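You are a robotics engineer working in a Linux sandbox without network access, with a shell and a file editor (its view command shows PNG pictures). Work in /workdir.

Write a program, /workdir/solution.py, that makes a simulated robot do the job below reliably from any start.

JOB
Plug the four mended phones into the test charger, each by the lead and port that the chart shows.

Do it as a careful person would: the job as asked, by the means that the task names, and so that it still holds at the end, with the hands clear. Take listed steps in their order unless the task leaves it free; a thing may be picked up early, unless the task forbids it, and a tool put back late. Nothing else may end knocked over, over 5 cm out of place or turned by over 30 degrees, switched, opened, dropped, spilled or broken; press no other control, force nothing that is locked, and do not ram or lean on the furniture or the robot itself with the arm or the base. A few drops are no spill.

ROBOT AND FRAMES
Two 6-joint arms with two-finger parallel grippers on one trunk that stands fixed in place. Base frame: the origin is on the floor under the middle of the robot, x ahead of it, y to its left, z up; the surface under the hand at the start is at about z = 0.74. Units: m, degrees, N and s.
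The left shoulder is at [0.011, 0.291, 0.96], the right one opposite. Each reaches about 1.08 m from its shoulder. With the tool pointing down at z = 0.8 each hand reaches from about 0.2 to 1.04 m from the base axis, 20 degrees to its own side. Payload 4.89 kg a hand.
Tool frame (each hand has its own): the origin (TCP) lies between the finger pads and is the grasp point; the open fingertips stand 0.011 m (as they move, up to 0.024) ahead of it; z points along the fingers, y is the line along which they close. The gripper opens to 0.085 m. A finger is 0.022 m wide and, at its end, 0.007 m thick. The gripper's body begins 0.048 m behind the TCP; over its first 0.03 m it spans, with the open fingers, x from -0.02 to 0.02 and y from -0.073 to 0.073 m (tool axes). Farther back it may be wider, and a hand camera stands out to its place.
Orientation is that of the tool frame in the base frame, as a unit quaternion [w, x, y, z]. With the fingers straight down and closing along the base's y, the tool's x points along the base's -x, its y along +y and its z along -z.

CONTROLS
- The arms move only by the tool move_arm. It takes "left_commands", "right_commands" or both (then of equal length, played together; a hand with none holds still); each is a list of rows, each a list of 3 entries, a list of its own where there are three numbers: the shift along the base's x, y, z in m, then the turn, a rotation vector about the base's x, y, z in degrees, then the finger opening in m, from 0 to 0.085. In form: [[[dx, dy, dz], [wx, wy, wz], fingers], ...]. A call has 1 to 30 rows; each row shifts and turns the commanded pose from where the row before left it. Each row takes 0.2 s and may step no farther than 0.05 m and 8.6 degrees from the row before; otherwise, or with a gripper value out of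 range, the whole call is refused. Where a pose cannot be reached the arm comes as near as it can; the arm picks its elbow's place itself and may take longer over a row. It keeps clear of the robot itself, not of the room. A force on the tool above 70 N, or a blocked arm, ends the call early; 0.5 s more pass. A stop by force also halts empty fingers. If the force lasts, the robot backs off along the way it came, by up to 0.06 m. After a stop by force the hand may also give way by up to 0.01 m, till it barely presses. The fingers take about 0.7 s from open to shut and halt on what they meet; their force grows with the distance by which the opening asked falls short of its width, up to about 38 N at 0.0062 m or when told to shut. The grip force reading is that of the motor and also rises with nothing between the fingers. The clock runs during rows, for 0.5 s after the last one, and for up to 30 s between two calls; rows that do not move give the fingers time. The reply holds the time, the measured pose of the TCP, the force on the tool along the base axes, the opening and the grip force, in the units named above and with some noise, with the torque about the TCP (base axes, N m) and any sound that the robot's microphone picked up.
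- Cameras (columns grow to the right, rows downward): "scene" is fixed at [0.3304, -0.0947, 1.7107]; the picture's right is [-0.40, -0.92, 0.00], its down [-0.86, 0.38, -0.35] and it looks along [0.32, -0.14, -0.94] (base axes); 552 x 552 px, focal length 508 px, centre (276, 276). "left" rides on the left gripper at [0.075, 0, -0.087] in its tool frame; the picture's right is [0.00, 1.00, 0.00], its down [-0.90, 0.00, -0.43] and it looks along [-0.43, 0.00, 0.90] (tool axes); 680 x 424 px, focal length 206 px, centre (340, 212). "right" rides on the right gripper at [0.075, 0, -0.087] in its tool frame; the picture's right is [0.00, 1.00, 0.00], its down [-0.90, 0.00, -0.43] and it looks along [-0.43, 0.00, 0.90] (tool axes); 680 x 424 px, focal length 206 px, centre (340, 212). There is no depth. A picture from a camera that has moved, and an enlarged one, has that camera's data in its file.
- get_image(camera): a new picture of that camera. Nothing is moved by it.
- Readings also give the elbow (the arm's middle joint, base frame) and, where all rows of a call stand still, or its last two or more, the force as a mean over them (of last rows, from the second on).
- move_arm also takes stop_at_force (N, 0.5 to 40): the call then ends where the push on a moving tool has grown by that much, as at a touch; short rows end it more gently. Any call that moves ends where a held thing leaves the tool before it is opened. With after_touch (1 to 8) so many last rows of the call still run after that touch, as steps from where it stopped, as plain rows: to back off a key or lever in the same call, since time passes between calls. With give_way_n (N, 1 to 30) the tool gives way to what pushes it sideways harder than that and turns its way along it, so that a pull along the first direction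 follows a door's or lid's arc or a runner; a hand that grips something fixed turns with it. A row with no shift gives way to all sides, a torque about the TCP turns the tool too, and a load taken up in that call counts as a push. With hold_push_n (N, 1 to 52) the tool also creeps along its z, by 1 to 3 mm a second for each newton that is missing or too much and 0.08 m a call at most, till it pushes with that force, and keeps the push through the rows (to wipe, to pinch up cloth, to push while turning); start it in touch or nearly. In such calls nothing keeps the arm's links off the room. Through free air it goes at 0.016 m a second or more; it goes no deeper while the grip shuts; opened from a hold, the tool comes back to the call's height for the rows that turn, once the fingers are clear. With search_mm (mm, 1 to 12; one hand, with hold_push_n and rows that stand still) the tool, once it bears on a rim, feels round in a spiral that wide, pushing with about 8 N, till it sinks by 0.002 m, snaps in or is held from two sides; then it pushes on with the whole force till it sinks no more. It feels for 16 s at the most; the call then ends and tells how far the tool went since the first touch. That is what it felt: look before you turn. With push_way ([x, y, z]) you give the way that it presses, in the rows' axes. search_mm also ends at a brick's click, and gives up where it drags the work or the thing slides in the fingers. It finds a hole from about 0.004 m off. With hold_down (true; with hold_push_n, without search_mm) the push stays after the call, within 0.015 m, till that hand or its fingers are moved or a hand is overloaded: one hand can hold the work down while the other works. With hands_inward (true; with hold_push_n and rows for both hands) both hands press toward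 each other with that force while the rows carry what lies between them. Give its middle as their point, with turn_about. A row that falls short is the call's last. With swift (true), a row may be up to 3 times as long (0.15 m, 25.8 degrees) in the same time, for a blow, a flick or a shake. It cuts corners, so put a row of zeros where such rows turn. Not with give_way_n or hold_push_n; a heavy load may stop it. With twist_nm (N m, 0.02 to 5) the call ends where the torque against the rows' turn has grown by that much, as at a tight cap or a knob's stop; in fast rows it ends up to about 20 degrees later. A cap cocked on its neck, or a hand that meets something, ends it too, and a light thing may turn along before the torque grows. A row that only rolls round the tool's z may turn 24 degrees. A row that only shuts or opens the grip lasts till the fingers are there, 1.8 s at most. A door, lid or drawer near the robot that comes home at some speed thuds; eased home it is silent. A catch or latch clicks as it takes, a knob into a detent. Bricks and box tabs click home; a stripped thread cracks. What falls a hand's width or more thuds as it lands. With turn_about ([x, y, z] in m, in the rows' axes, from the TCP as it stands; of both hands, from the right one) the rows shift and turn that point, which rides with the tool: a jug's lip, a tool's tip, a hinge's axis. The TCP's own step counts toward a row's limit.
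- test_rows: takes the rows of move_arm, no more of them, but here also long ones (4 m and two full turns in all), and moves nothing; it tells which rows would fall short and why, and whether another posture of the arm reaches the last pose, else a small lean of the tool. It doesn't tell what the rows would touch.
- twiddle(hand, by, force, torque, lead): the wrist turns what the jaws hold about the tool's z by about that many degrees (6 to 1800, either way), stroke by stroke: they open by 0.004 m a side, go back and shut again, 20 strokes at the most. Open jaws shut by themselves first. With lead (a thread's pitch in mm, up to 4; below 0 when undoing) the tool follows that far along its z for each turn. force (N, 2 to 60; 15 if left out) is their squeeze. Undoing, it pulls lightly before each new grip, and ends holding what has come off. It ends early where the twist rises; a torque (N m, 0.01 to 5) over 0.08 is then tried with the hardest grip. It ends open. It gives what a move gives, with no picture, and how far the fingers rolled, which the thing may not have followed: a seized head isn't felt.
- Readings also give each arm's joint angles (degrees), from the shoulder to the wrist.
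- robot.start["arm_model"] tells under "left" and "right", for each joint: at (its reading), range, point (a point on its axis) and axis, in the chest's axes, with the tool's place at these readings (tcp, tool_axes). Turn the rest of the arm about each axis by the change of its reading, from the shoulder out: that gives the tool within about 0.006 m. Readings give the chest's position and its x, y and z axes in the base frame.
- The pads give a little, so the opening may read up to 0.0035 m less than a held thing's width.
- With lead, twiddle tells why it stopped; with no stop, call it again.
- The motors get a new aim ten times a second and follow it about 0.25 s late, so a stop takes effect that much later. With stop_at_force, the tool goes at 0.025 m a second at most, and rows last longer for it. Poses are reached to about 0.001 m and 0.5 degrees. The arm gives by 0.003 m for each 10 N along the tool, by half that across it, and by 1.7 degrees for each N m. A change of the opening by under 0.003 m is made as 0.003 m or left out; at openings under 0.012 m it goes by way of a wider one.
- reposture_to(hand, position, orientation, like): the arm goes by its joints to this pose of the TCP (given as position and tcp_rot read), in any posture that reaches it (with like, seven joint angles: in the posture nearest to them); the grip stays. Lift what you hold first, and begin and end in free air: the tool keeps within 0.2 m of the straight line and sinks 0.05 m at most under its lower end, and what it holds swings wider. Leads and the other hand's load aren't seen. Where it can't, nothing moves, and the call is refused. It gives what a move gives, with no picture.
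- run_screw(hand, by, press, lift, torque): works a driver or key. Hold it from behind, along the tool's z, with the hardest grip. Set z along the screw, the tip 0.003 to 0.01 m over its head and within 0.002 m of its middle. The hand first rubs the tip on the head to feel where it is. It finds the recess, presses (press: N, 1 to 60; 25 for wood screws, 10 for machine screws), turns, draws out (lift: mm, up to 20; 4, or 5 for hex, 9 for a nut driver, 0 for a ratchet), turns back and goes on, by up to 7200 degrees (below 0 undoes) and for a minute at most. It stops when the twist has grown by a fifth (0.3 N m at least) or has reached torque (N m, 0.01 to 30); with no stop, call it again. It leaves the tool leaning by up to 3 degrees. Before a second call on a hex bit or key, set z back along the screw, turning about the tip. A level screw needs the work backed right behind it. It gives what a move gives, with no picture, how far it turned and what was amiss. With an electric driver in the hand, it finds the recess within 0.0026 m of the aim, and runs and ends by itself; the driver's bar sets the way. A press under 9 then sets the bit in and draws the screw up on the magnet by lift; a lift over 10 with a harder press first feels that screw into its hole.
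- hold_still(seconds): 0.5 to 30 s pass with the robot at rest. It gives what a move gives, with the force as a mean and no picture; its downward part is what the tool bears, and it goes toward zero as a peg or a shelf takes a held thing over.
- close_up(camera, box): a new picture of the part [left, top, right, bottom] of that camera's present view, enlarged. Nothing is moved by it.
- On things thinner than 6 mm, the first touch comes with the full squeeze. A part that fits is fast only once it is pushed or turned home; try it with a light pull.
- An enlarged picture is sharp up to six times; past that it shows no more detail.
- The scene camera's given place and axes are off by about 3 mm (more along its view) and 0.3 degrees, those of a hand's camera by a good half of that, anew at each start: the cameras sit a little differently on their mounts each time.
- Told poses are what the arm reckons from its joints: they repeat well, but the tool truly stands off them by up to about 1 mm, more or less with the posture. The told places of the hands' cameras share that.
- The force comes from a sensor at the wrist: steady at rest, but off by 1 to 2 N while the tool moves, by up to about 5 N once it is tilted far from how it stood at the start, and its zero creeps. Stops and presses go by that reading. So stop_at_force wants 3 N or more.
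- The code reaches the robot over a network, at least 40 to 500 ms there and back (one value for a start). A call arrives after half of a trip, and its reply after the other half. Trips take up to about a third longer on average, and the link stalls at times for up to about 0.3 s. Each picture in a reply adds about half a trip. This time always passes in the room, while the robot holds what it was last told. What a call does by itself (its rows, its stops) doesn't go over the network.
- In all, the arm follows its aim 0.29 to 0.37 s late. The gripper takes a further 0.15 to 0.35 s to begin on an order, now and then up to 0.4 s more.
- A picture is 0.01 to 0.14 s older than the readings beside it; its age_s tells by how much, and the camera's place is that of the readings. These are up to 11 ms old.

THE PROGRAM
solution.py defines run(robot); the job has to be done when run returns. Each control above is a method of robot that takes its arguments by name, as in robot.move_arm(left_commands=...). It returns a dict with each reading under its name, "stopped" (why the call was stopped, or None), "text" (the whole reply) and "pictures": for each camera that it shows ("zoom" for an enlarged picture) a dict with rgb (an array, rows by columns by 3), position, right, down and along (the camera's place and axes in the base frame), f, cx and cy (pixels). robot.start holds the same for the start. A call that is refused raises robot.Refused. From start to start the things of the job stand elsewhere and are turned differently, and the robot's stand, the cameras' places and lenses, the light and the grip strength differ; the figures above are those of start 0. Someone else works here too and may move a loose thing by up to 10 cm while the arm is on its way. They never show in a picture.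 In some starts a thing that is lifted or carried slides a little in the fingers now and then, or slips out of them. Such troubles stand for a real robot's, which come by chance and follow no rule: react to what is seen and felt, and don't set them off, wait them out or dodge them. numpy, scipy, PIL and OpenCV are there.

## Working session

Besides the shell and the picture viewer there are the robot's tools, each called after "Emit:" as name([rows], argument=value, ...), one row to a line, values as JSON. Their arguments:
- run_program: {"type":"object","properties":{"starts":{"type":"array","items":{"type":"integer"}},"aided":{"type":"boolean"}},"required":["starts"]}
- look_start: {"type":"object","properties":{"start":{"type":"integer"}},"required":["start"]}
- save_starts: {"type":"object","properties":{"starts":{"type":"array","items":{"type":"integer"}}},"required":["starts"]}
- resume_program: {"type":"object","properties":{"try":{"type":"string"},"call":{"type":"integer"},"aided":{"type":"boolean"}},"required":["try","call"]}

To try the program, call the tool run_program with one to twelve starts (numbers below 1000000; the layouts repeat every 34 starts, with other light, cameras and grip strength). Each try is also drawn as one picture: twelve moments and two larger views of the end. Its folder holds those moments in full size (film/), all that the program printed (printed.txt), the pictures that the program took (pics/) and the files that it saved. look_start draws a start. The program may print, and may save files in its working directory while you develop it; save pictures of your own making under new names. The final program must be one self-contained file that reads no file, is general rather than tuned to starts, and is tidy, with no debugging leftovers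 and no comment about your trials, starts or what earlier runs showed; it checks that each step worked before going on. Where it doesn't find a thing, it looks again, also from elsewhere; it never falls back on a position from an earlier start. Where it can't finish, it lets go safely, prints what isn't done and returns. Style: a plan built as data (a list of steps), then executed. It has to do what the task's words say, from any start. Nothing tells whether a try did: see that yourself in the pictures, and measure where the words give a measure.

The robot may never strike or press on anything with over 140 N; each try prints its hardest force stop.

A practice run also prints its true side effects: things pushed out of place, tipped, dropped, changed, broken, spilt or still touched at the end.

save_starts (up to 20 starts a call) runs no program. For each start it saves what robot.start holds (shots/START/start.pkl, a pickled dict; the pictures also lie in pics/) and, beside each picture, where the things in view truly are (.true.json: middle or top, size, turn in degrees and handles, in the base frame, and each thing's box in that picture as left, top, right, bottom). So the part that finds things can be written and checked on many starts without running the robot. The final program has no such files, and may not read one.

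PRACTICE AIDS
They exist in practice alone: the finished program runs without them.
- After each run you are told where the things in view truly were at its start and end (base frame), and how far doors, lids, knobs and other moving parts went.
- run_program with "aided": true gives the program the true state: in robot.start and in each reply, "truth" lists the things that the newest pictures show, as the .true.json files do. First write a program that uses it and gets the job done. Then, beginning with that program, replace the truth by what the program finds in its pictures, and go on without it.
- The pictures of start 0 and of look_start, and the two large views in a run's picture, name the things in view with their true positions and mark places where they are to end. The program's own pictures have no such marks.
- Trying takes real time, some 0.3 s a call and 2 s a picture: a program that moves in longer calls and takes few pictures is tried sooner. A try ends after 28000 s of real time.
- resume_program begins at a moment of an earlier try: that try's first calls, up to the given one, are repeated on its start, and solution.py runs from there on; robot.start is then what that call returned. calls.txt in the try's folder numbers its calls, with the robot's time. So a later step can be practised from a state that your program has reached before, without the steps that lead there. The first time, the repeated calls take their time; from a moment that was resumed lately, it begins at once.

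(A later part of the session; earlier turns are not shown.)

View /workdir/tmp/m_scene_0.png

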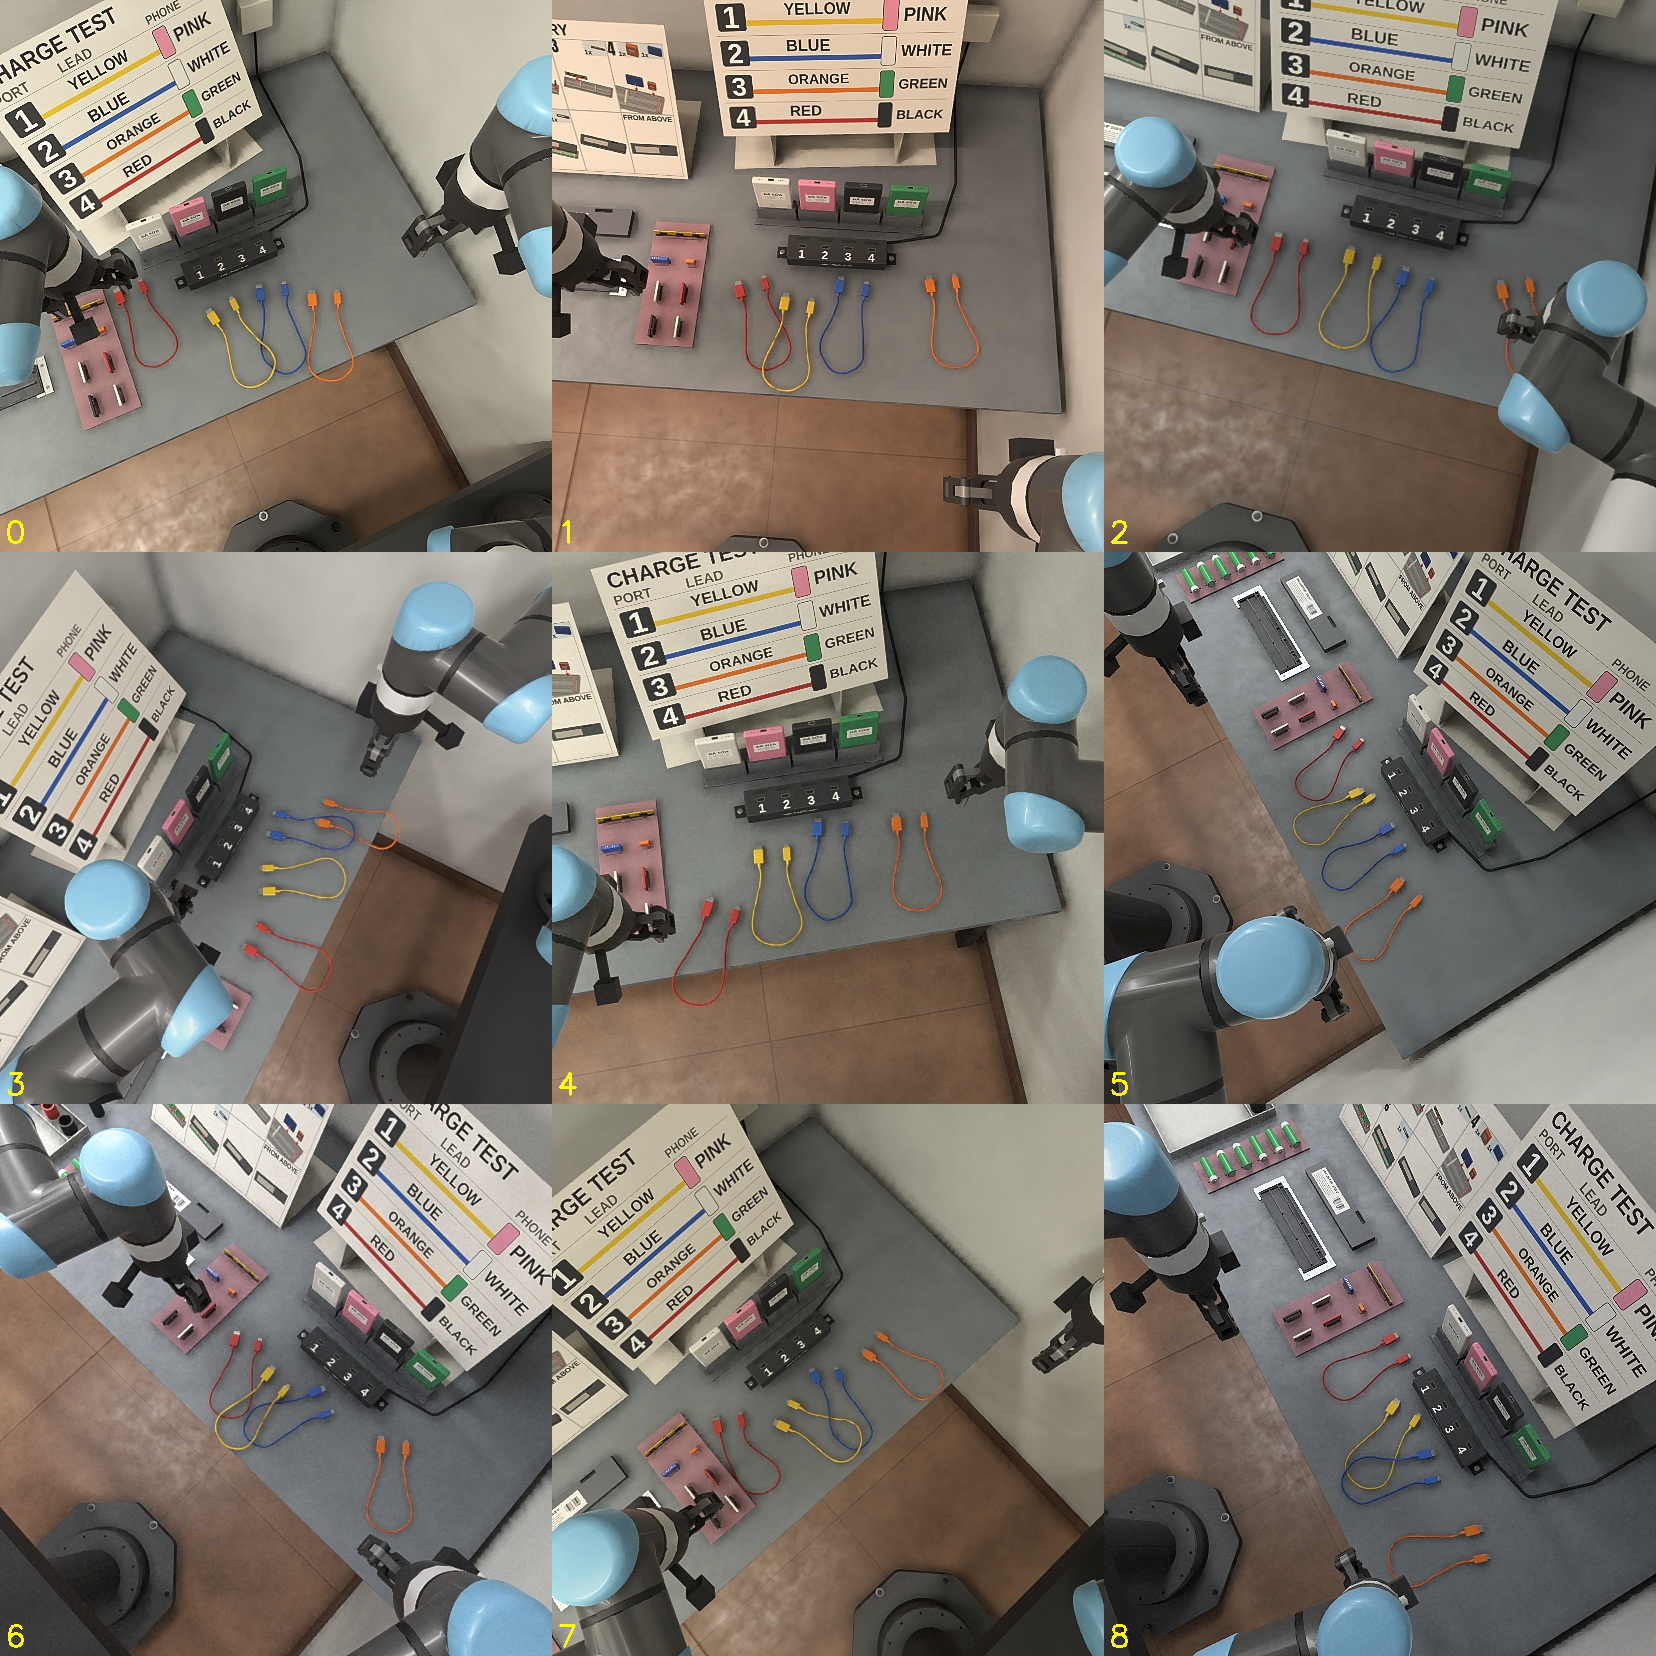

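View /workdir/tmp/m_scene_9.png

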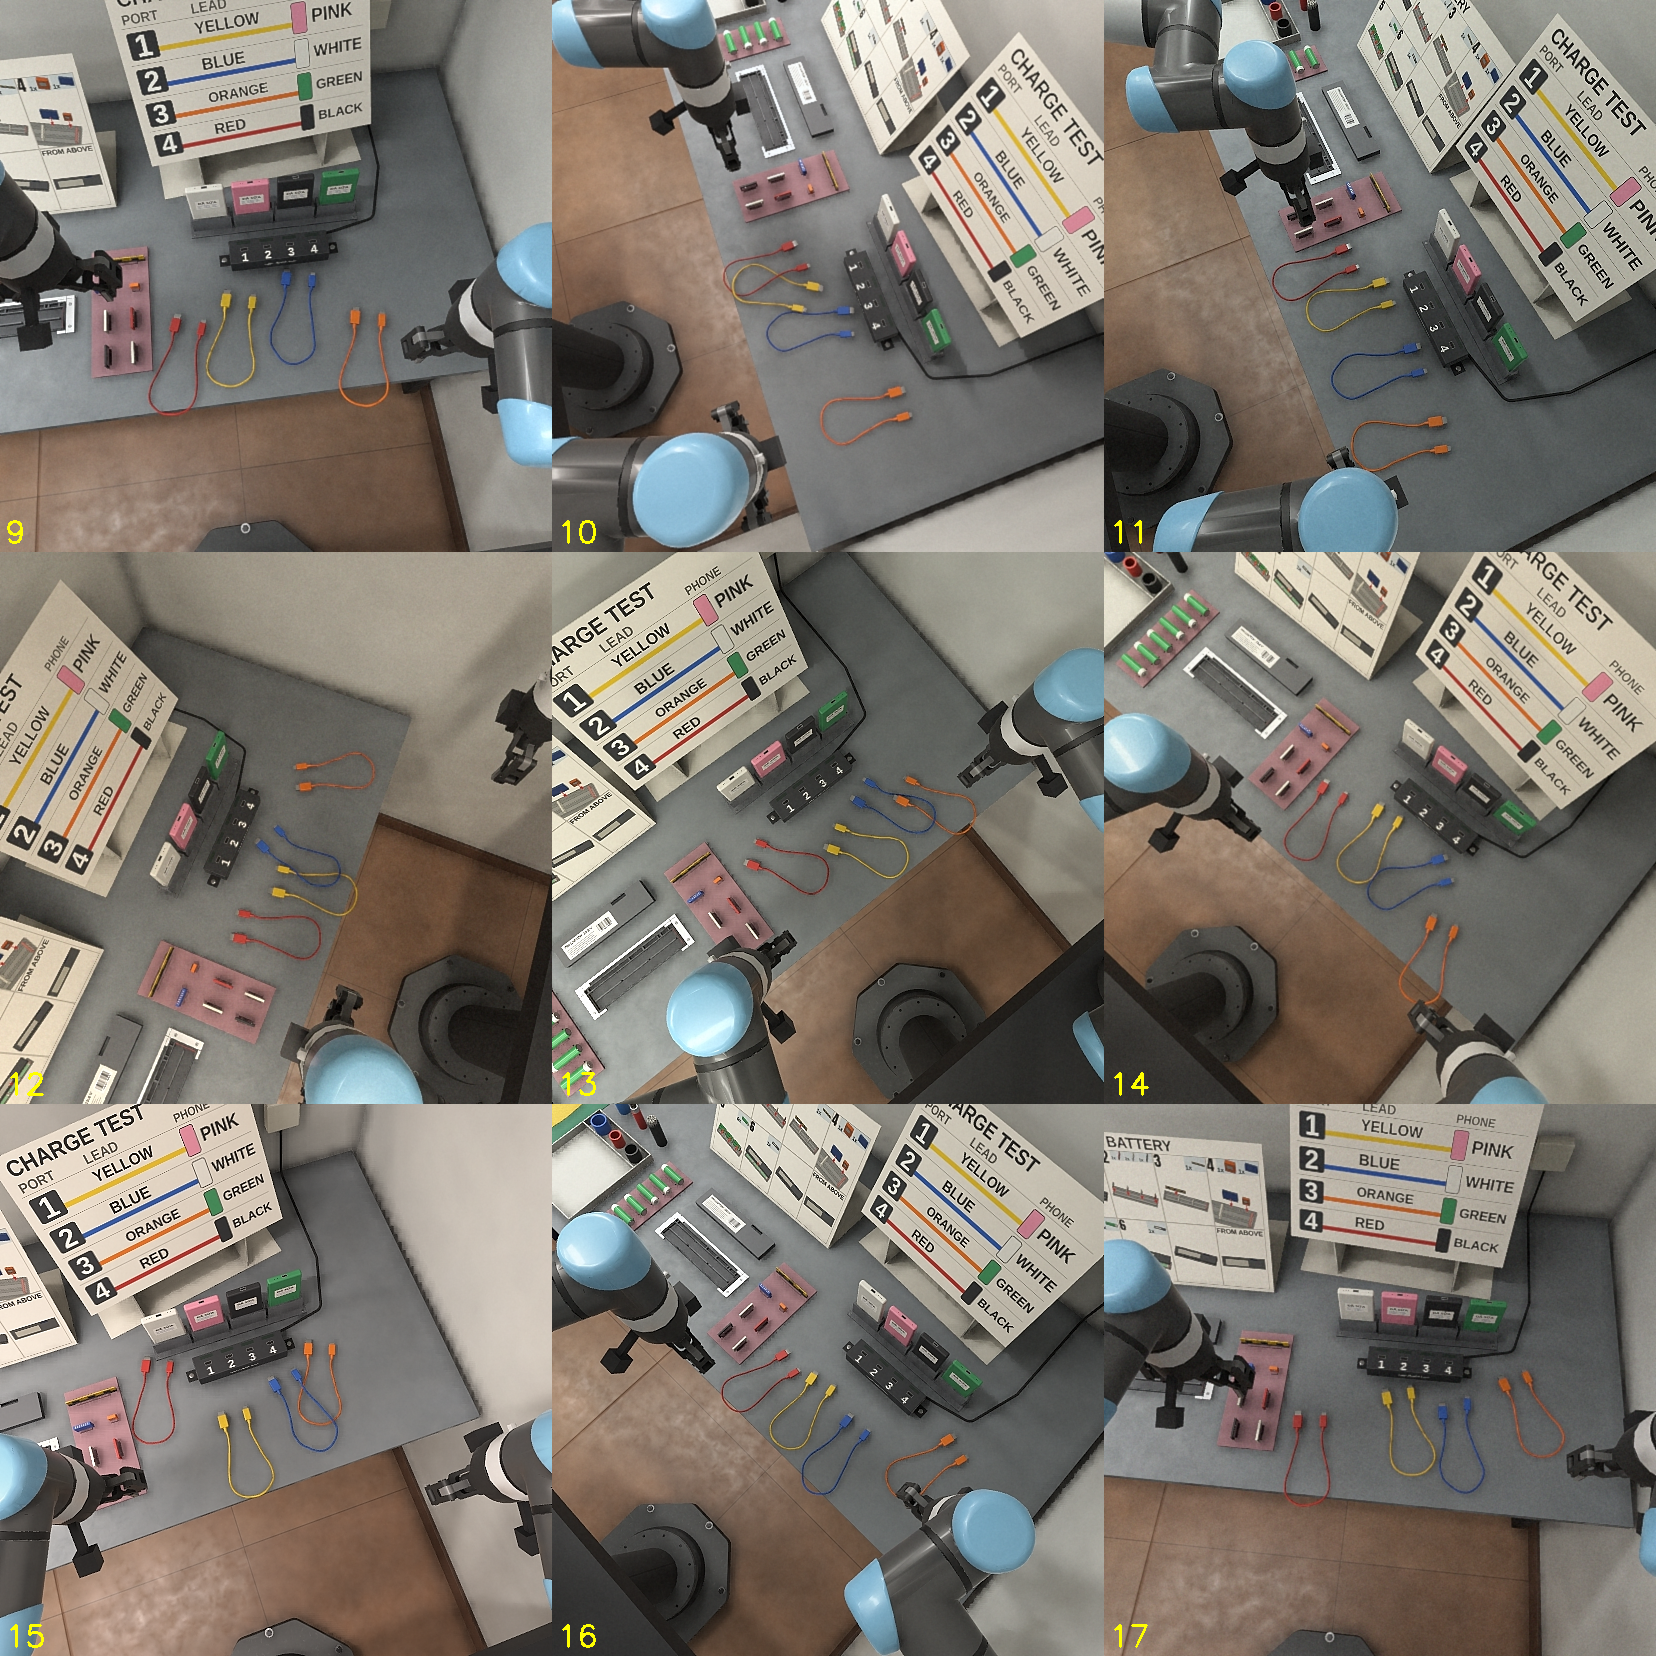

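View /workdir/tmp/m_scene_18.png

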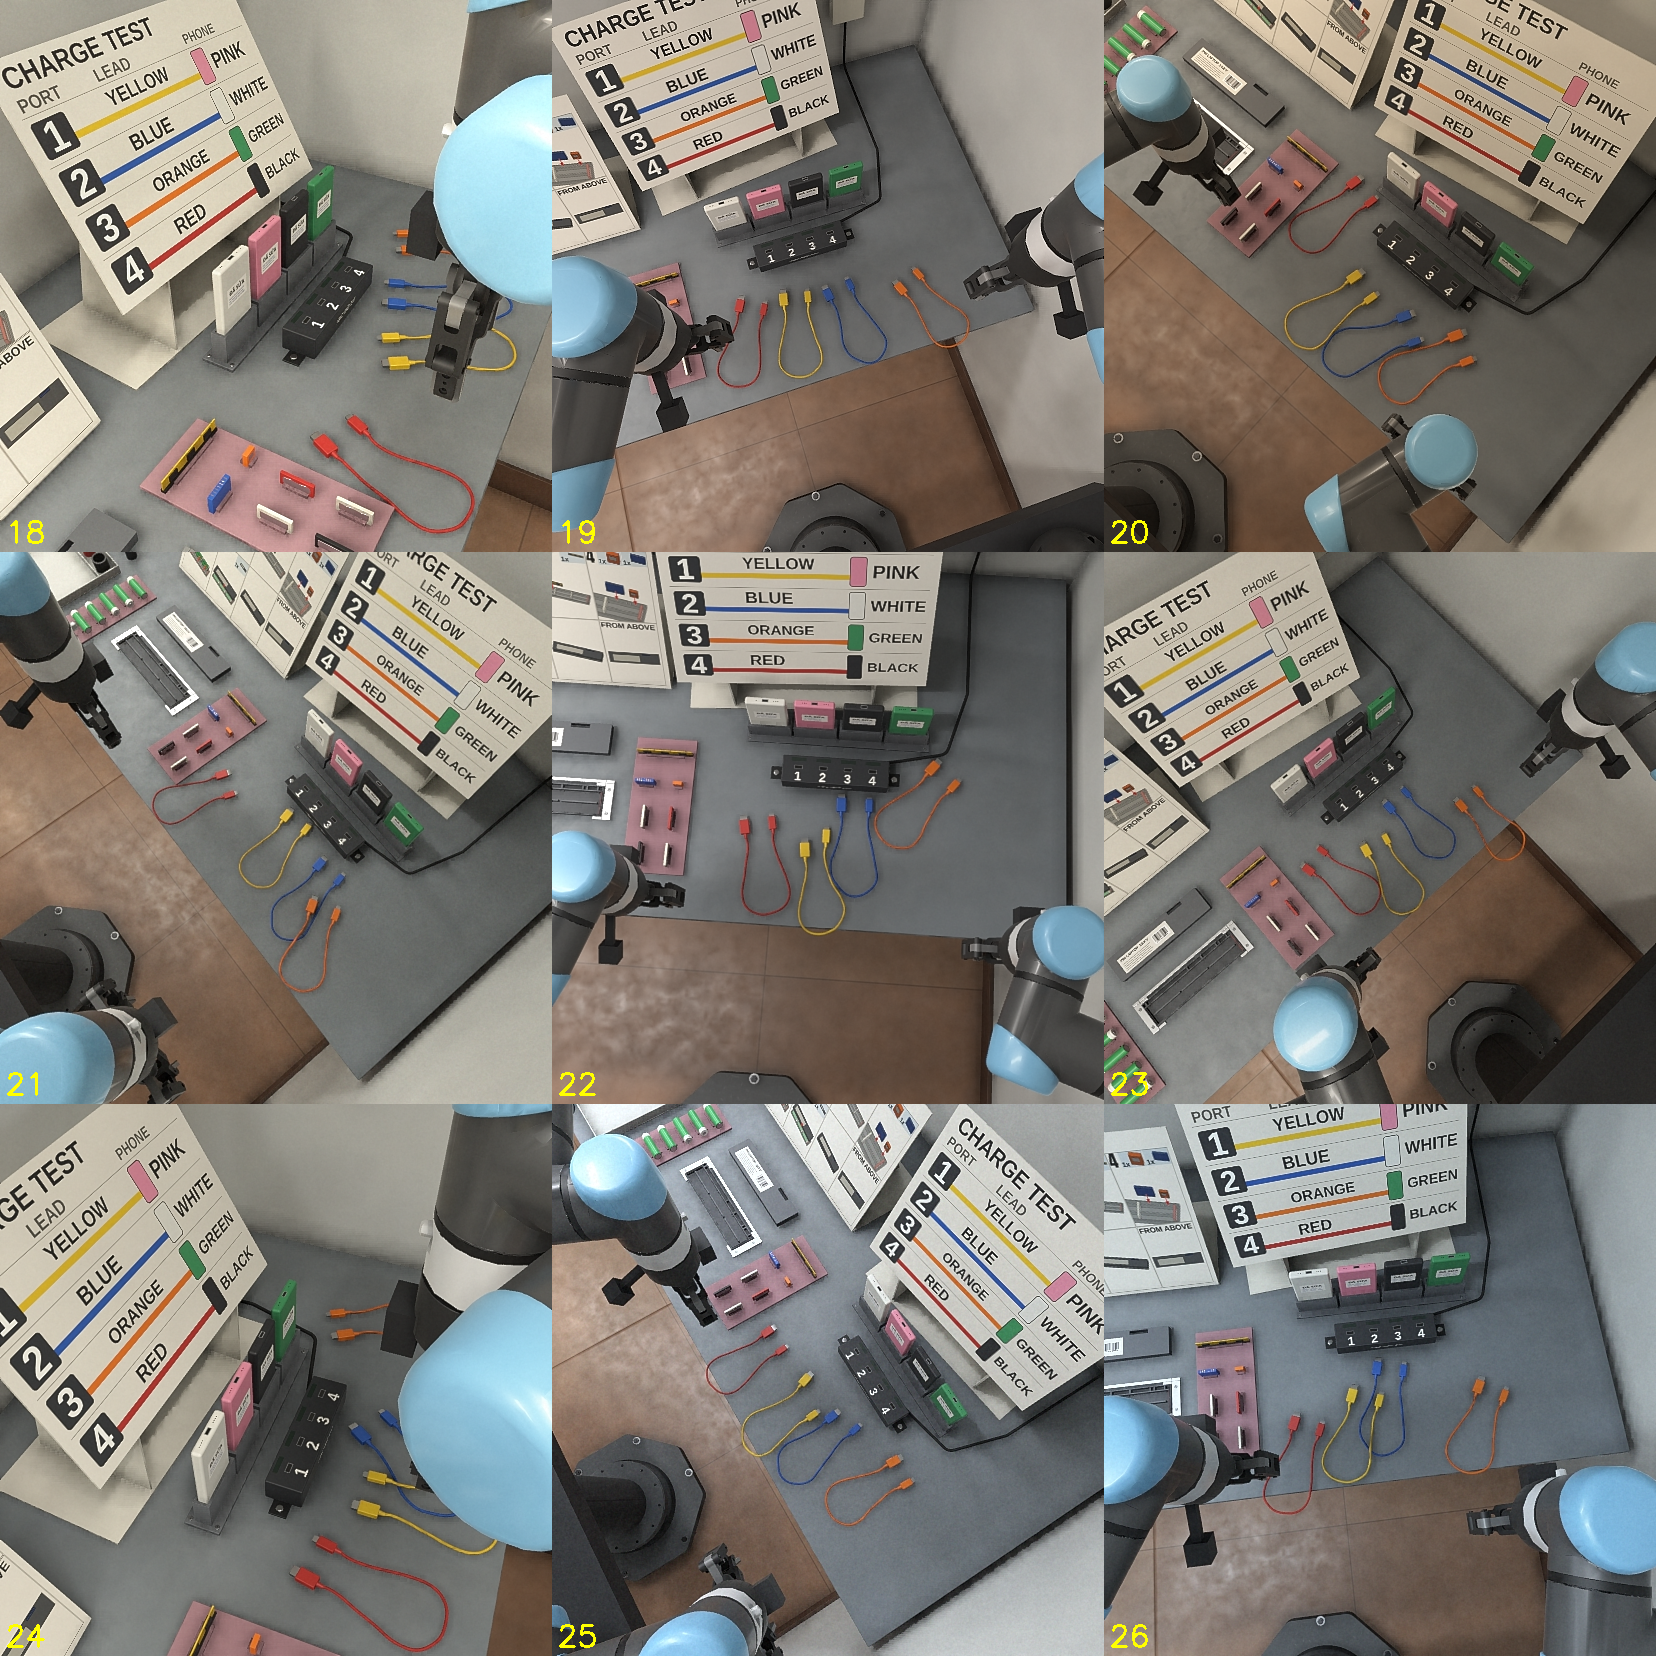

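View /workdir/tmp/m_scene_27.png

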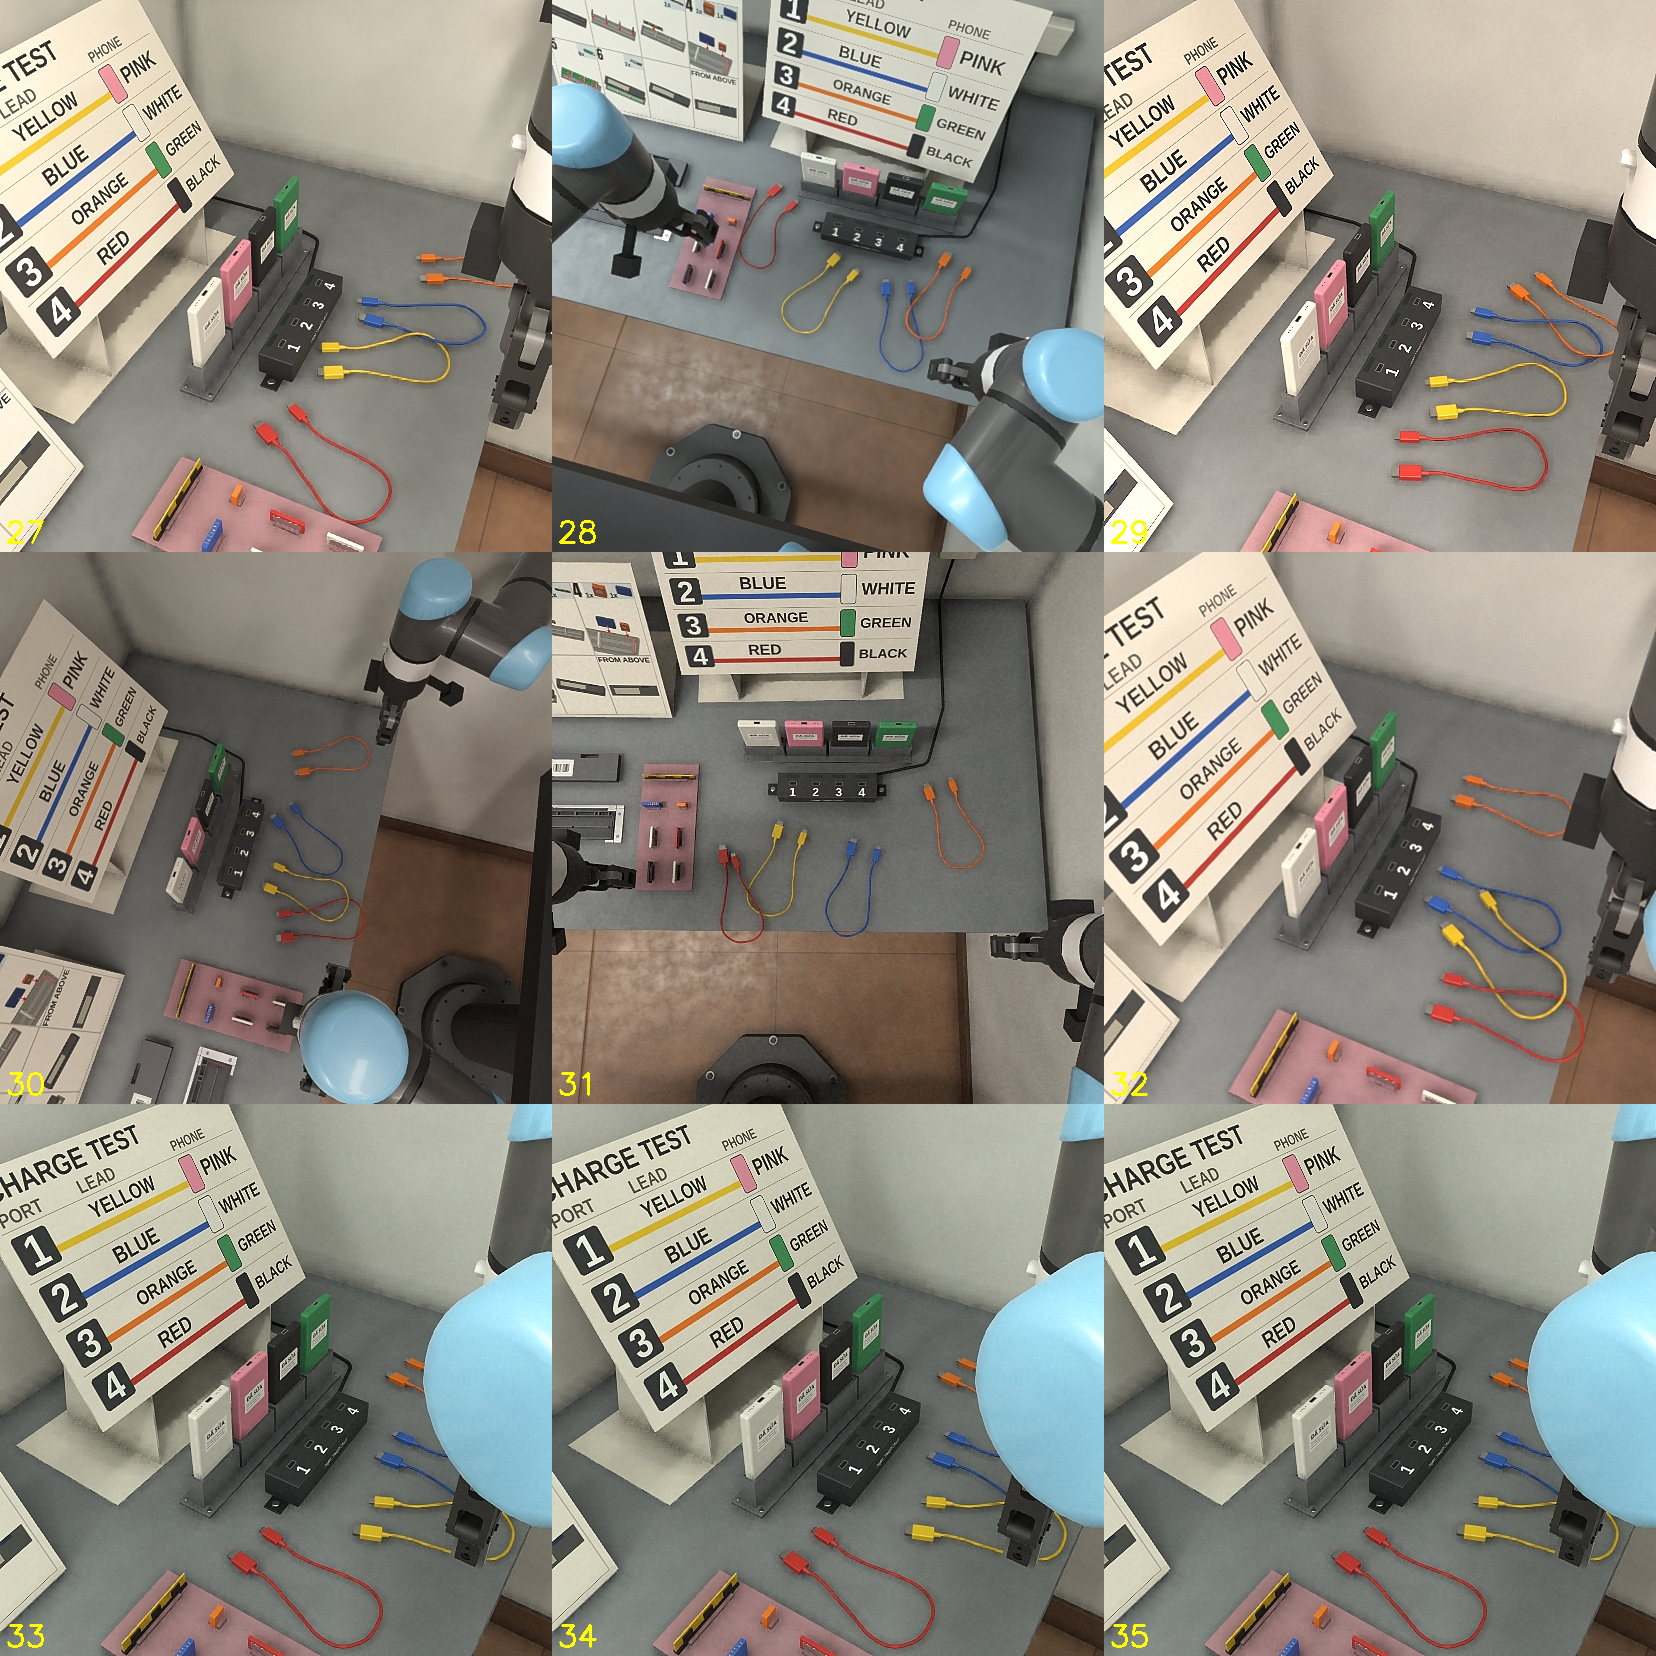

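```bash
cd /workdir; python3 - <<'E'
import json,glob,pickle,numpy as np
for s in range(34):
    d={}
    for f in glob.glob(f'/workdir/shots/{s}/pics/*.true.json'):
        for t in json.load(open(f))['things']: d[t['name']]=t
    st=pickle.load(open(f'shots/{s}/start.pkl','rb'))
    p=st['pictures']
    print(s,'L',st['left_position'],'R',st['right_position'],'f',p['scene']['f'],p['left']['f'],p['right']['f'], d.get('plus contact',{}).get('centre'))
    print('    ',' | '.join(f"{c[0]}{k[0]} {d[f'{k} {c} plug']['centre'][0]:.3f} {d[f'{k} {c} plug']['centre'][1]:.3f} {d[f'{k} {c} plug']['centre'][2]:.3f} {d[f'{k} {c} plug']['yaw']:.0f}" if f'{k} {c} plug' in d else '-' for c in ('red','yellow','blue','orange') for k in ('wide','slim')))
E
```

```text
0 L [0.6424, 0.0548, 1.0131] R [0.5034, -0.4219, 1.0806] f 507.7 206.0 206.0 [0.622, 0.121, 0.755]
     rw 0.741 0.064 0.744 -86 | rs 0.744 0.014 0.744 -86 | yw 0.627 -0.091 0.744 -80 | ys 0.636 -0.139 0.744 -86 | bw 0.636 -0.194 0.744 -104 | bs 0.624 -0.243 0.744 -104 | ow 0.584 -0.284 0.744 -110 | os 0.566 -0.331 0.744 -110
1 L [0.6473, 0.15, 1.0295] R [0.4193, -0.3718, 1.078] f 545.1 206.0 206.0 [0.722, 0.121, 0.755]
     rw 0.738 0.015 0.744 -70 | rs 0.755 -0.032 0.744 -71 | yw 0.718 -0.072 0.745 -94 | ys 0.713 -0.122 0.744 -96 | bw 0.760 -0.174 0.744 -96 | bs 0.754 -0.224 0.744 -96 | ow 0.771 -0.348 0.744 -79 | os 0.780 -0.397 0.744 -79
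2 L [0.658, 0.036, 1.014] R [0.6167, -0.4548, 1.0266] f 758.3 206.0 206.0 [0.722, 0.071, 0.755]
     rw 0.733 -0.001 0.744 -87 | rs 0.736 -0.051 0.744 -87 | yw 0.742 -0.134 0.744 -91 | ys 0.741 -0.184 0.744 -91 | bw 0.728 -0.235 0.744 -95 | bs 0.723 -0.284 0.744 -95 | ow 0.746 -0.410 0.744 -65 | os 0.767 -0.455 0.744 -65
3 L [0.6613, 0.0194, 0.9901] R [0.5076, -0.3898, 1.0412] f 480.3 206.0 206.0 [0.622, 0.071, 0.755]
     rw 0.568 -0.033 0.744 -90 | rs 0.568 -0.083 0.744 -90 | yw 0.592 -0.154 0.744 -60 | ys 0.617 -0.198 0.744 -60 | bw 0.637 -0.268 0.744 -76 | bs 0.650 -0.317 0.744 -76 | ow 0.559 -0.342 0.744 -80 | os 0.568 -0.391 0.744 -80
4 L [0.5525, 0.0968, 1.0436] R [0.6671, -0.4268, 1.0559] f 758.3 206.0 206.0 [0.722, 0.121, 0.755]
     rw 0.653 0.021 0.744 -116 | rs 0.632 -0.023 0.744 -116 | yw 0.732 -0.079 0.744 -95 | ys 0.728 -0.129 0.744 -95 | bw 0.765 -0.191 0.744 -102 | bs 0.754 -0.239 0.744 -102 | ow 0.751 -0.332 0.744 -96 | os 0.745 -0.382 0.744 -96
5 L [0.5571, 0.066, 1.0568] R [0.5301, -0.4151, 1.0663] f 493.1 206.0 206.0 [0.722, 0.071, 0.755]
     rw 0.764 0.004 0.744 -63 | rs 0.787 -0.040 0.744 -70 | yw 0.728 -0.135 0.744 -95 | ys 0.746 -0.160 0.744 -84 | bw 0.745 -0.235 0.744 -89 | bs 0.746 -0.285 0.744 -89 | ow 0.705 -0.347 0.744 -72 | os 0.720 -0.395 0.744 -72
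6 L [0.6645, 0.0839, 1.0159] R [0.5723, -0.4303, 1.0846] f 496.0 206.0 206.0 [0.722, 0.121, 0.755]
     rw 0.716 0.039 0.744 -61 | rs 0.739 -0.006 0.744 -61 | yw 0.710 -0.062 0.745 -84 | ys 0.705 -0.111 0.745 -84 | bw 0.751 -0.158 0.744 -115 | bs 0.729 -0.203 0.744 -116 | ow 0.757 -0.325 0.744 -53 | os 0.787 -0.365 0.744 -53
7 L [0.6365, 0.1079, 1.0151] R [0.4806, -0.4821, 1.05] f 488.5 206.0 206.0 [0.722, 0.071, 0.755]
     rw 0.797 0.000 0.744 -117 | rs 0.774 -0.044 0.744 -117 | yw 0.709 -0.101 0.744 -67 | ys 0.729 -0.147 0.744 -67 | bw 0.745 -0.218 0.744 -103 | bs 0.714 -0.258 0.744 -107 | ow 0.705 -0.334 0.744 -77 | os 0.716 -0.383 0.744 -77
8 L [0.5543, 0.0821, 1.0812] R [0.554, -0.3622, 0.997] f 535.3 206.0 206.0 [0.722, 0.121, 0.755]
     rw 0.806 0.033 0.744 -88 | rs 0.808 -0.017 0.744 -88 | yw 0.741 -0.094 0.744 -63 | ys 0.765 -0.138 0.744 -62 | bw 0.750 -0.202 0.745 -107 | bs 0.736 -0.249 0.744 -105 | ow 0.756 -0.363 0.744 -105 | os 0.743 -0.412 0.744 -105
9 L [0.5481, 0.1192, 1.076] R [0.4337, -0.3553, 1.0137] f 535.7 206.0 206.0 [0.622, 0.121, 0.755]
     rw 0.603 0.045 0.744 -107 | rs 0.588 -0.003 0.744 -107 | yw 0.639 -0.053 0.744 -103 | ys 0.627 -0.102 0.744 -103 | bw 0.669 -0.172 0.744 -104 | bs 0.656 -0.221 0.744 -104 | ow 0.575 -0.290 0.744 -105 | os 0.562 -0.338 0.744 -105
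10 L [0.6433, 0.0695, 1.0122] R [0.5434, -0.4357, 1.0718] f 477.9 206.0 206.0 [0.722, 0.071, 0.755]
     rw 0.696 -0.046 0.744 -86 | rs 0.708 -0.103 0.745 -91 | yw 0.718 -0.152 0.744 -122 | ys 0.671 -0.186 0.744 -121 | bw 0.762 -0.224 0.744 -106 | bs 0.748 -0.272 0.744 -106 | ow 0.802 -0.416 0.744 -94 | os 0.798 -0.466 0.744 -94
11 L [0.651, 0.0565, 0.9979] R [0.5656, -0.416, 1.0133] f 516.9 206.0 206.0 [0.722, 0.121, 0.755]
     rw 0.715 0.056 0.744 -91 | rs 0.715 0.006 0.744 -91 | yw 0.757 -0.046 0.744 -97 | ys 0.751 -0.096 0.744 -97 | bw 0.756 -0.198 0.744 -100 | bs 0.747 -0.247 0.744 -100 | ow 0.739 -0.343 0.744 -106 | os 0.725 -0.391 0.744 -106
12 L [0.546, 0.1267, 1.0892] R [0.4195, -0.3711, 1.0594] f 482.4 206.0 206.0 [0.722, 0.121, 0.755]
     rw 0.726 0.029 0.744 -79 | rs 0.736 -0.020 0.744 -79 | yw 0.688 -0.086 0.744 -81 | ys 0.695 -0.135 0.744 -81 | bw 0.756 -0.166 0.744 -115 | bs 0.734 -0.211 0.744 -115 | ow 0.720 -0.328 0.744 -61 | os 0.744 -0.371 0.744 -61
13 L [0.5514, 0.1008, 1.0254] R [0.5731, -0.3886, 1.0211] f 472.0 206.0 206.0 [0.672, 0.121, 0.755]
     rw 0.717 0.039 0.744 -59 | rs 0.742 -0.004 0.744 -59 | yw 0.636 -0.118 0.744 -58 | ys 0.663 -0.160 0.744 -58 | bw 0.683 -0.226 0.744 -69 | bs 0.701 -0.273 0.744 -69 | ow 0.626 -0.303 0.744 -64 | os 0.648 -0.347 0.744 -64
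14 L [0.5599, 0.0271, 1.0166] R [0.5356, -0.4354, 1.0947] f 471.4 206.0 206.0 [0.722, 0.071, 0.755]
     rw 0.716 0.011 0.744 -79 | rs 0.725 -0.038 0.744 -79 | yw 0.755 -0.113 0.744 -80 | ys 0.763 -0.162 0.744 -80 | bw 0.758 -0.280 0.744 -122 | bs 0.731 -0.322 0.744 -123 | ow 0.647 -0.352 0.744 -71 | os 0.662 -0.400 0.744 -71
15 L [0.5902, 0.096, 1.0173] R [0.445, -0.3926, 1.0354] f 505.8 206.0 206.0 [0.722, 0.121, 0.755]
     rw 0.875 0.026 0.744 -113 | rs 0.855 -0.020 0.744 -113 | yw 0.709 -0.090 0.744 -93 | ys 0.706 -0.140 0.744 -93 | bw 0.747 -0.213 0.744 -80 | bs 0.752 -0.263 0.745 -79 | ow 0.798 -0.305 0.744 -112 | os 0.780 -0.352 0.744 -112
16 L [0.557, 0.0643, 1.0577] R [0.63, -0.4014, 1.0022] f 476.4 206.0 206.0 [0.722, 0.121, 0.755]
     rw 0.704 0.038 0.744 -104 | rs 0.692 -0.011 0.744 -104 | yw 0.711 -0.049 0.744 -79 | ys 0.720 -0.098 0.744 -79 | bw 0.694 -0.170 0.744 -84 | bs 0.699 -0.219 0.744 -84 | ow 0.815 -0.354 0.744 -106 | os 0.801 -0.402 0.744 -106
17 L [0.5943, 0.1353, 1.014] R [0.5227, -0.439, 1.0009] f 519.7 206.0 206.0 [0.672, 0.121, 0.755]
     rw 0.636 0.053 0.744 -85 | rs 0.640 0.003 0.744 -85 | yw 0.701 -0.116 0.744 -73 | ys 0.715 -0.163 0.744 -78 | bw 0.682 -0.227 0.744 -82 | bs 0.703 -0.275 0.744 -88 | ow 0.752 -0.348 0.744 -66 | os 0.773 -0.393 0.744 -66
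18 L [0.5859, 0.1021, 0.9947] R [0.5066, -0.3723, 1.0522] f 672.6 206.0 206.0 [0.722, 0.121, 0.755]
     rw 0.722 0.053 0.744 -113 | rs 0.702 0.007 0.744 -113 | yw 0.699 -0.114 0.744 -57 | ys 0.726 -0.156 0.744 -57 | bw 0.746 -0.228 0.744 -69 | bs 0.764 -0.275 0.744 -69 | ow 0.779 -0.366 0.744 -61 | os 0.804 -0.410 0.744 -61
19 L [0.5591, 0.0416, 1.0817] R [0.5178, -0.3995, 1.0863] f 483.7 206.0 206.0 [0.672, 0.121, 0.755]
     rw 0.692 -0.009 0.744 -118 | rs 0.669 -0.054 0.744 -118 | yw 0.677 -0.098 0.744 -102 | ys 0.666 -0.147 0.744 -102 | bw 0.659 -0.189 0.744 -83 | bs 0.665 -0.239 0.744 -83 | ow 0.625 -0.336 0.744 -70 | os 0.642 -0.382 0.744 -70
20 L [0.6406, 0.0861, 1.0152] R [0.5488, -0.4308, 0.997] f 758.3 206.0 206.0 [0.722, 0.071, 0.755]
     rw 0.862 -0.008 0.744 -100 | rs 0.853 -0.057 0.744 -100 | yw 0.724 -0.131 0.744 -103 | ys 0.713 -0.180 0.744 -103 | bw 0.728 -0.248 0.744 -118 | bs 0.704 -0.292 0.744 -118 | ow 0.762 -0.341 0.744 -118 | os 0.739 -0.385 0.744 -118
21 L [0.5611, 0.0062, 1.0648] R [0.3786, -0.4129, 1.096] f 494.7 206.0 206.0 [0.722, 0.021, 0.755]
     rw 0.714 -0.052 0.744 -109 | rs 0.698 -0.099 0.744 -109 | yw 0.764 -0.212 0.744 -76 | ys 0.776 -0.261 0.744 -76 | bw 0.750 -0.336 0.744 -79 | bs 0.760 -0.385 0.744 -79 | ow 0.684 -0.390 0.745 -60 | os 0.709 -0.434 0.744 -60
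22 L [0.5514, 0.1004, 0.9983] R [0.5075, -0.4262, 0.9944] f 758.3 206.0 206.0 [0.722, 0.121, 0.755]
     rw 0.718 -0.009 0.744 -78 | rs 0.728 -0.058 0.744 -80 | yw 0.684 -0.120 0.744 -84 | ys 0.710 -0.156 0.744 -89 | bw 0.770 -0.179 0.744 -88 | bs 0.771 -0.229 0.744 -88 | ow 0.849 -0.340 0.744 -129 | os 0.818 -0.379 0.744 -129
23 L [0.5486, 0.111, 1.0062] R [0.5993, -0.3858, 1.0155] f 470.6 206.0 206.0 [0.722, 0.121, 0.755]
     rw 0.762 0.045 0.744 -78 | rs 0.773 -0.004 0.744 -78 | yw 0.712 -0.075 0.744 -103 | ys 0.701 -0.124 0.744 -103 | bw 0.750 -0.176 0.744 -90 | bs 0.750 -0.226 0.744 -90 | ow 0.648 -0.296 0.744 -93 | os 0.645 -0.346 0.744 -93
24 L [0.5596, 0.0303, 1.0884] R [0.4453, -0.3407, 1.045] f 699.6 206.0 206.0 [0.622, 0.121, 0.755]
     rw 0.660 0.019 0.744 -100 | rs 0.651 -0.031 0.744 -100 | yw 0.619 -0.096 0.744 -89 | ys 0.620 -0.146 0.745 -88 | bw 0.660 -0.205 0.744 -125 | bs 0.631 -0.246 0.744 -124 | ow 0.737 -0.383 0.744 -60 | os 0.762 -0.426 0.744 -60
25 L [0.558, 0.05, 1.0407] R [0.4245, -0.3664, 1.0601] f 489.3 206.0 206.0 [0.672, 0.121, 0.755]
     rw 0.643 0.043 0.744 -85 | rs 0.647 -0.007 0.744 -85 | yw 0.658 -0.089 0.744 -73 | ys 0.632 -0.160 0.744 -86 | bw 0.664 -0.183 0.744 -83 | bs 0.690 -0.230 0.744 -80 | ow 0.723 -0.324 0.744 -93 | os 0.720 -0.374 0.744 -93
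26 L [0.5598, -0.0318, 1.0542] R [0.4686, -0.3899, 1.029] f 523.6 206.0 206.0 [0.722, 0.021, 0.755]
     rw 0.674 -0.076 0.744 -112 | rs 0.655 -0.122 0.744 -112 | yw 0.713 -0.188 0.744 -111 | ys 0.696 -0.238 0.744 -112 | bw 0.761 -0.241 0.744 -105 | bs 0.749 -0.290 0.744 -104 | ow 0.702 -0.427 0.744 -119 | os 0.678 -0.471 0.744 -119
27 L [0.5505, 0.1037, 1.0713] R [0.5722, -0.4131, 1.0495] f 695.9 206.0 206.0 [0.722, 0.121, 0.755]
     rw 0.794 0.019 0.744 -117 | rs 0.771 -0.025 0.744 -117 | yw 0.755 -0.106 0.744 -63 | ys 0.774 -0.148 0.744 -65 | bw 0.736 -0.221 0.744 -86 | bs 0.753 -0.257 0.744 -73 | ow 0.680 -0.345 0.744 -65 | os 0.701 -0.391 0.744 -65
28 L [0.5606, 0.0064, 1.0405] R [0.4597, -0.458, 1.0167] f 492.4 206.0 206.0 [0.622, 0.021, 0.755]
     rw 0.778 -0.049 0.744 -120 | rs 0.752 -0.092 0.744 -120 | yw 0.661 -0.208 0.744 -117 | ys 0.638 -0.252 0.744 -117 | bw 0.629 -0.324 0.744 -75 | bs 0.642 -0.372 0.744 -75 | ow 0.717 -0.426 0.744 -111 | os 0.700 -0.473 0.744 -111
29 L [0.5585, 0.0481, 1.0831] R [0.5014, -0.4908, 1.0895] f 712.7 206.0 206.0 [0.722, 0.071, 0.755]
     rw 0.742 -0.041 0.744 -69 | rs 0.760 -0.087 0.744 -69 | yw 0.732 -0.140 0.744 -60 | ys 0.756 -0.183 0.744 -60 | bw 0.728 -0.279 0.744 -82 | bs 0.740 -0.328 0.744 -85 | ow 0.704 -0.390 0.744 -122 | os 0.677 -0.432 0.744 -123
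30 L [0.5554, 0.0773, 1.0487] R [0.5536, -0.4377, 0.9948] f 470.2 206.0 206.0 [0.672, 0.071, 0.755]
     rw 0.631 -0.054 0.744 -70 | rs 0.646 -0.099 0.745 -70 | yw 0.690 -0.141 0.744 -98 | ys 0.683 -0.190 0.744 -98 | bw 0.713 -0.289 0.744 -126 | bs 0.683 -0.329 0.744 -126 | ow 0.688 -0.421 0.744 -63 | os 0.710 -0.466 0.744 -63
31 L [0.6177, 0.1652, 0.9988] R [0.535, -0.4401, 1.047] f 518.7 206.0 206.0 [0.722, 0.121, 0.755]
     rw 0.689 0.033 0.744 -80 | rs 0.677 0.009 0.744 -68 | yw 0.739 -0.070 0.744 -105 | ys 0.725 -0.117 0.744 -107 | bw 0.706 -0.212 0.744 -105 | bs 0.693 -0.261 0.744 -105 | ow 0.817 -0.366 0.744 -72 | os 0.832 -0.413 0.744 -72
32 L [0.557, 0.0612, 1.0672] R [0.5363, -0.4275, 1.042] f 717.4 206.0 206.0 [0.722, 0.121, 0.755]
     rw 0.692 0.017 0.744 -85 | rs 0.694 -0.032 0.745 -84 | yw 0.719 -0.094 0.744 -121 | ys 0.695 -0.166 0.744 -130 | bw 0.753 -0.132 0.744 -100 | bs 0.758 -0.189 0.744 -95 | ow 0.787 -0.331 0.744 -89 | os 0.788 -0.381 0.744 -89
33 L [0.5551, 0.08, 1.0288] R [0.545, -0.37, 0.9878] f 713.7 206.0 206.0 [0.722, 0.121, 0.755]
     rw 0.806 0.037 0.744 -99 | rs 0.799 -0.013 0.744 -99 | yw 0.704 -0.079 0.744 -68 | ys 0.711 -0.132 0.744 -65 | bw 0.735 -0.203 0.744 -87 | bs 0.737 -0.252 0.744 -94 | ow 0.800 -0.367 0.744 -97 | os 0.794 -0.417 0.744 -97
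```

```bash
cd /workdir; cat > base.py <<'E'
import numpy as np, cv2, pickle, os, time
from scipy.spatial.transform import Rotation as Rot
np.set_printoptions(precision=4, suppress=True, linewidth=160)

def quat_R(q): return Rot.from_quat([q[1],q[2],q[3],q[0]]).as_matrix()
def R_quat(R):
    x,y,z,w=Rot.from_matrix(R).as_quat(); return [float(w),float(x),float(y),float(z)]
def rx(a): return Rot.from_euler('x',a,degrees=True).as_matrix()
def ry(a): return Rot.from_euler('y',a,degrees=True).as_matrix()
def rz(a): return Rot.from_euler('z',a,degrees=True).as_matrix()
DOWN=np.diag([-1.,1,-1])
class Dev:
    def __init__(s,robot):
        s.r=robot; s.last=robot.start; s.n=0
        s.w={h:min(0.085,robot.start[h+'_width']) for h in ('left','right')}
    def pose(s,h): return np.array(s.last[h+'_position']),quat_R(s.last[h+'_tcp_rot'])
    def go(s,h,p=None,R=None,w=None,step=0.04,turn=8,**kw):
        p0,R0=s.pose(h)
        p=p0 if p is None else np.array(p,float); R=R0 if R is None else R
        if w is not None: s.w[h]=w
        rv=np.degrees(Rot.from_matrix(R@R0.T).as_rotvec()); d=p-p0
        n=max(1,int(np.ceil(max(np.linalg.norm(d)/step,np.linalg.norm(rv)/turn))))
        rows=[[list(map(float,d/n)),list(map(float,rv/n)),s.w[h]]]*n
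        for i in range(0,n,30):
            s.last=s.r.move_arm(**{h+'_commands':rows[i:i+30]},**kw)
            if s.last['stopped']: break
        p1,R1=s.pose(h)
        print('go',h,p,'err',p1-p,round(np.degrees(Rot.from_matrix(R1@R.T).magnitude()),2),'J',s.last[h+'_joint angles'],'F',s.last[h+'_wrist_force'],'w',s.last[h+'_width'],s.last['stopped'],list(s.last.get('pictures',{})))
        return s.last
    def save(s,name,pic,extra=None):
        cv2.imwrite(name+'.png',pic['rgb'][:,:,::-1]); pickle.dump((pic,extra),open(name+'.pkl','wb'))
    def shot(s,cam,name):
        r=s.r.get_image(camera=cam); s.save(name,r['pictures'][cam],{k:v for k,v in r.items() if k!='pictures'}); s.view=r['pictures'][cam]; return s.view
    def zoom(s,cam,box,name):
        r=s.r.close_up(camera=cam,box=[int(b) for b in box]); s.save(name,r['pictures']['zoom'],{k:v for k,v in r.items() if k!='pictures'}); return r['pictures']['zoom']
    def zoom_at(s,cam,P,half,name):
        u,v=proj(s.view,P); H,W=s.view['rgb'].shape[:2]
        u=np.clip(u,half,W-half); v=np.clip(v,half,H-half)
        return s.zoom(cam,[u-half,v-half,u+half,v+half],name)
def proj(pic,P):
    d=np.asarray(P,float)-pic['position']; z=d@pic['along']
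    return np.stack([pic['cx']+pic['f']*(d@pic['right'])/z,pic['cy']+pic['f']*(d@pic['down'])/z],-1)
def ray(pic,uv):
    uv=np.asarray(uv,float)
    return pic['along']+((uv[...,0:1]-pic['cx'])*pic['right']+(uv[...,1:2]-pic['cy'])*pic['down'])/pic['f']
def on_z(pic,uv,z):
    r=ray(pic,uv); return pic['position']+r*((z-pic['position'][2])/r[...,2:3])
E
cat > exp.py <<'E'
def run(robot):
    print(os.getcwd(), os.listdir('.'), os.path.exists('/workdir/base.py'))
    d=Dev(robot)
    d.go('left',[0.45,0.35,1.08])
    print(d.last['text'])
    d.go('right',[0.72,-0.165,0.93],DOWN)
    d.shot('right','a'); d.shot('scene','s')
    z=d.zoom_at('right',[0.735,-0.165,0.77],100,'a1'); print({k:(v if k!='rgb' else v.shape) for k,v in z.items()})
    d.go('right',[0.72,-0.165,0.85],DOWN)
    d.shot('right','b')
    d.zoom_at('right',[0.735,-0.14,0.77],50,'b1')
    d.zoom_at('right',[0.627,-0.091,0.744],40,'b2')
    d.zoom_at('right',[0.636,-0.139,0.744],40,'b3')
    d.go('right',[0.72,-0.165,0.95],DOWN)
    d.go('right',[0.80,-0.165,0.95],DOWN)
    d.shot('right','c')
    d.zoom_at('right',[0.803,-0.124,0.886],50,'c1')
    d.zoom_at('right',[0.735,-0.14,0.77],30,'c2')
    d.zoom_at('right',[0.627,-0.091,0.744],25,'c3')
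    z=d.zoom('right',[200,100,480,200],'c4');print({k:(v if k!='rgb' else v.shape) for k,v in z.items()})
E
cat base.py exp.py > solution.py
```

```text
(no output)
```

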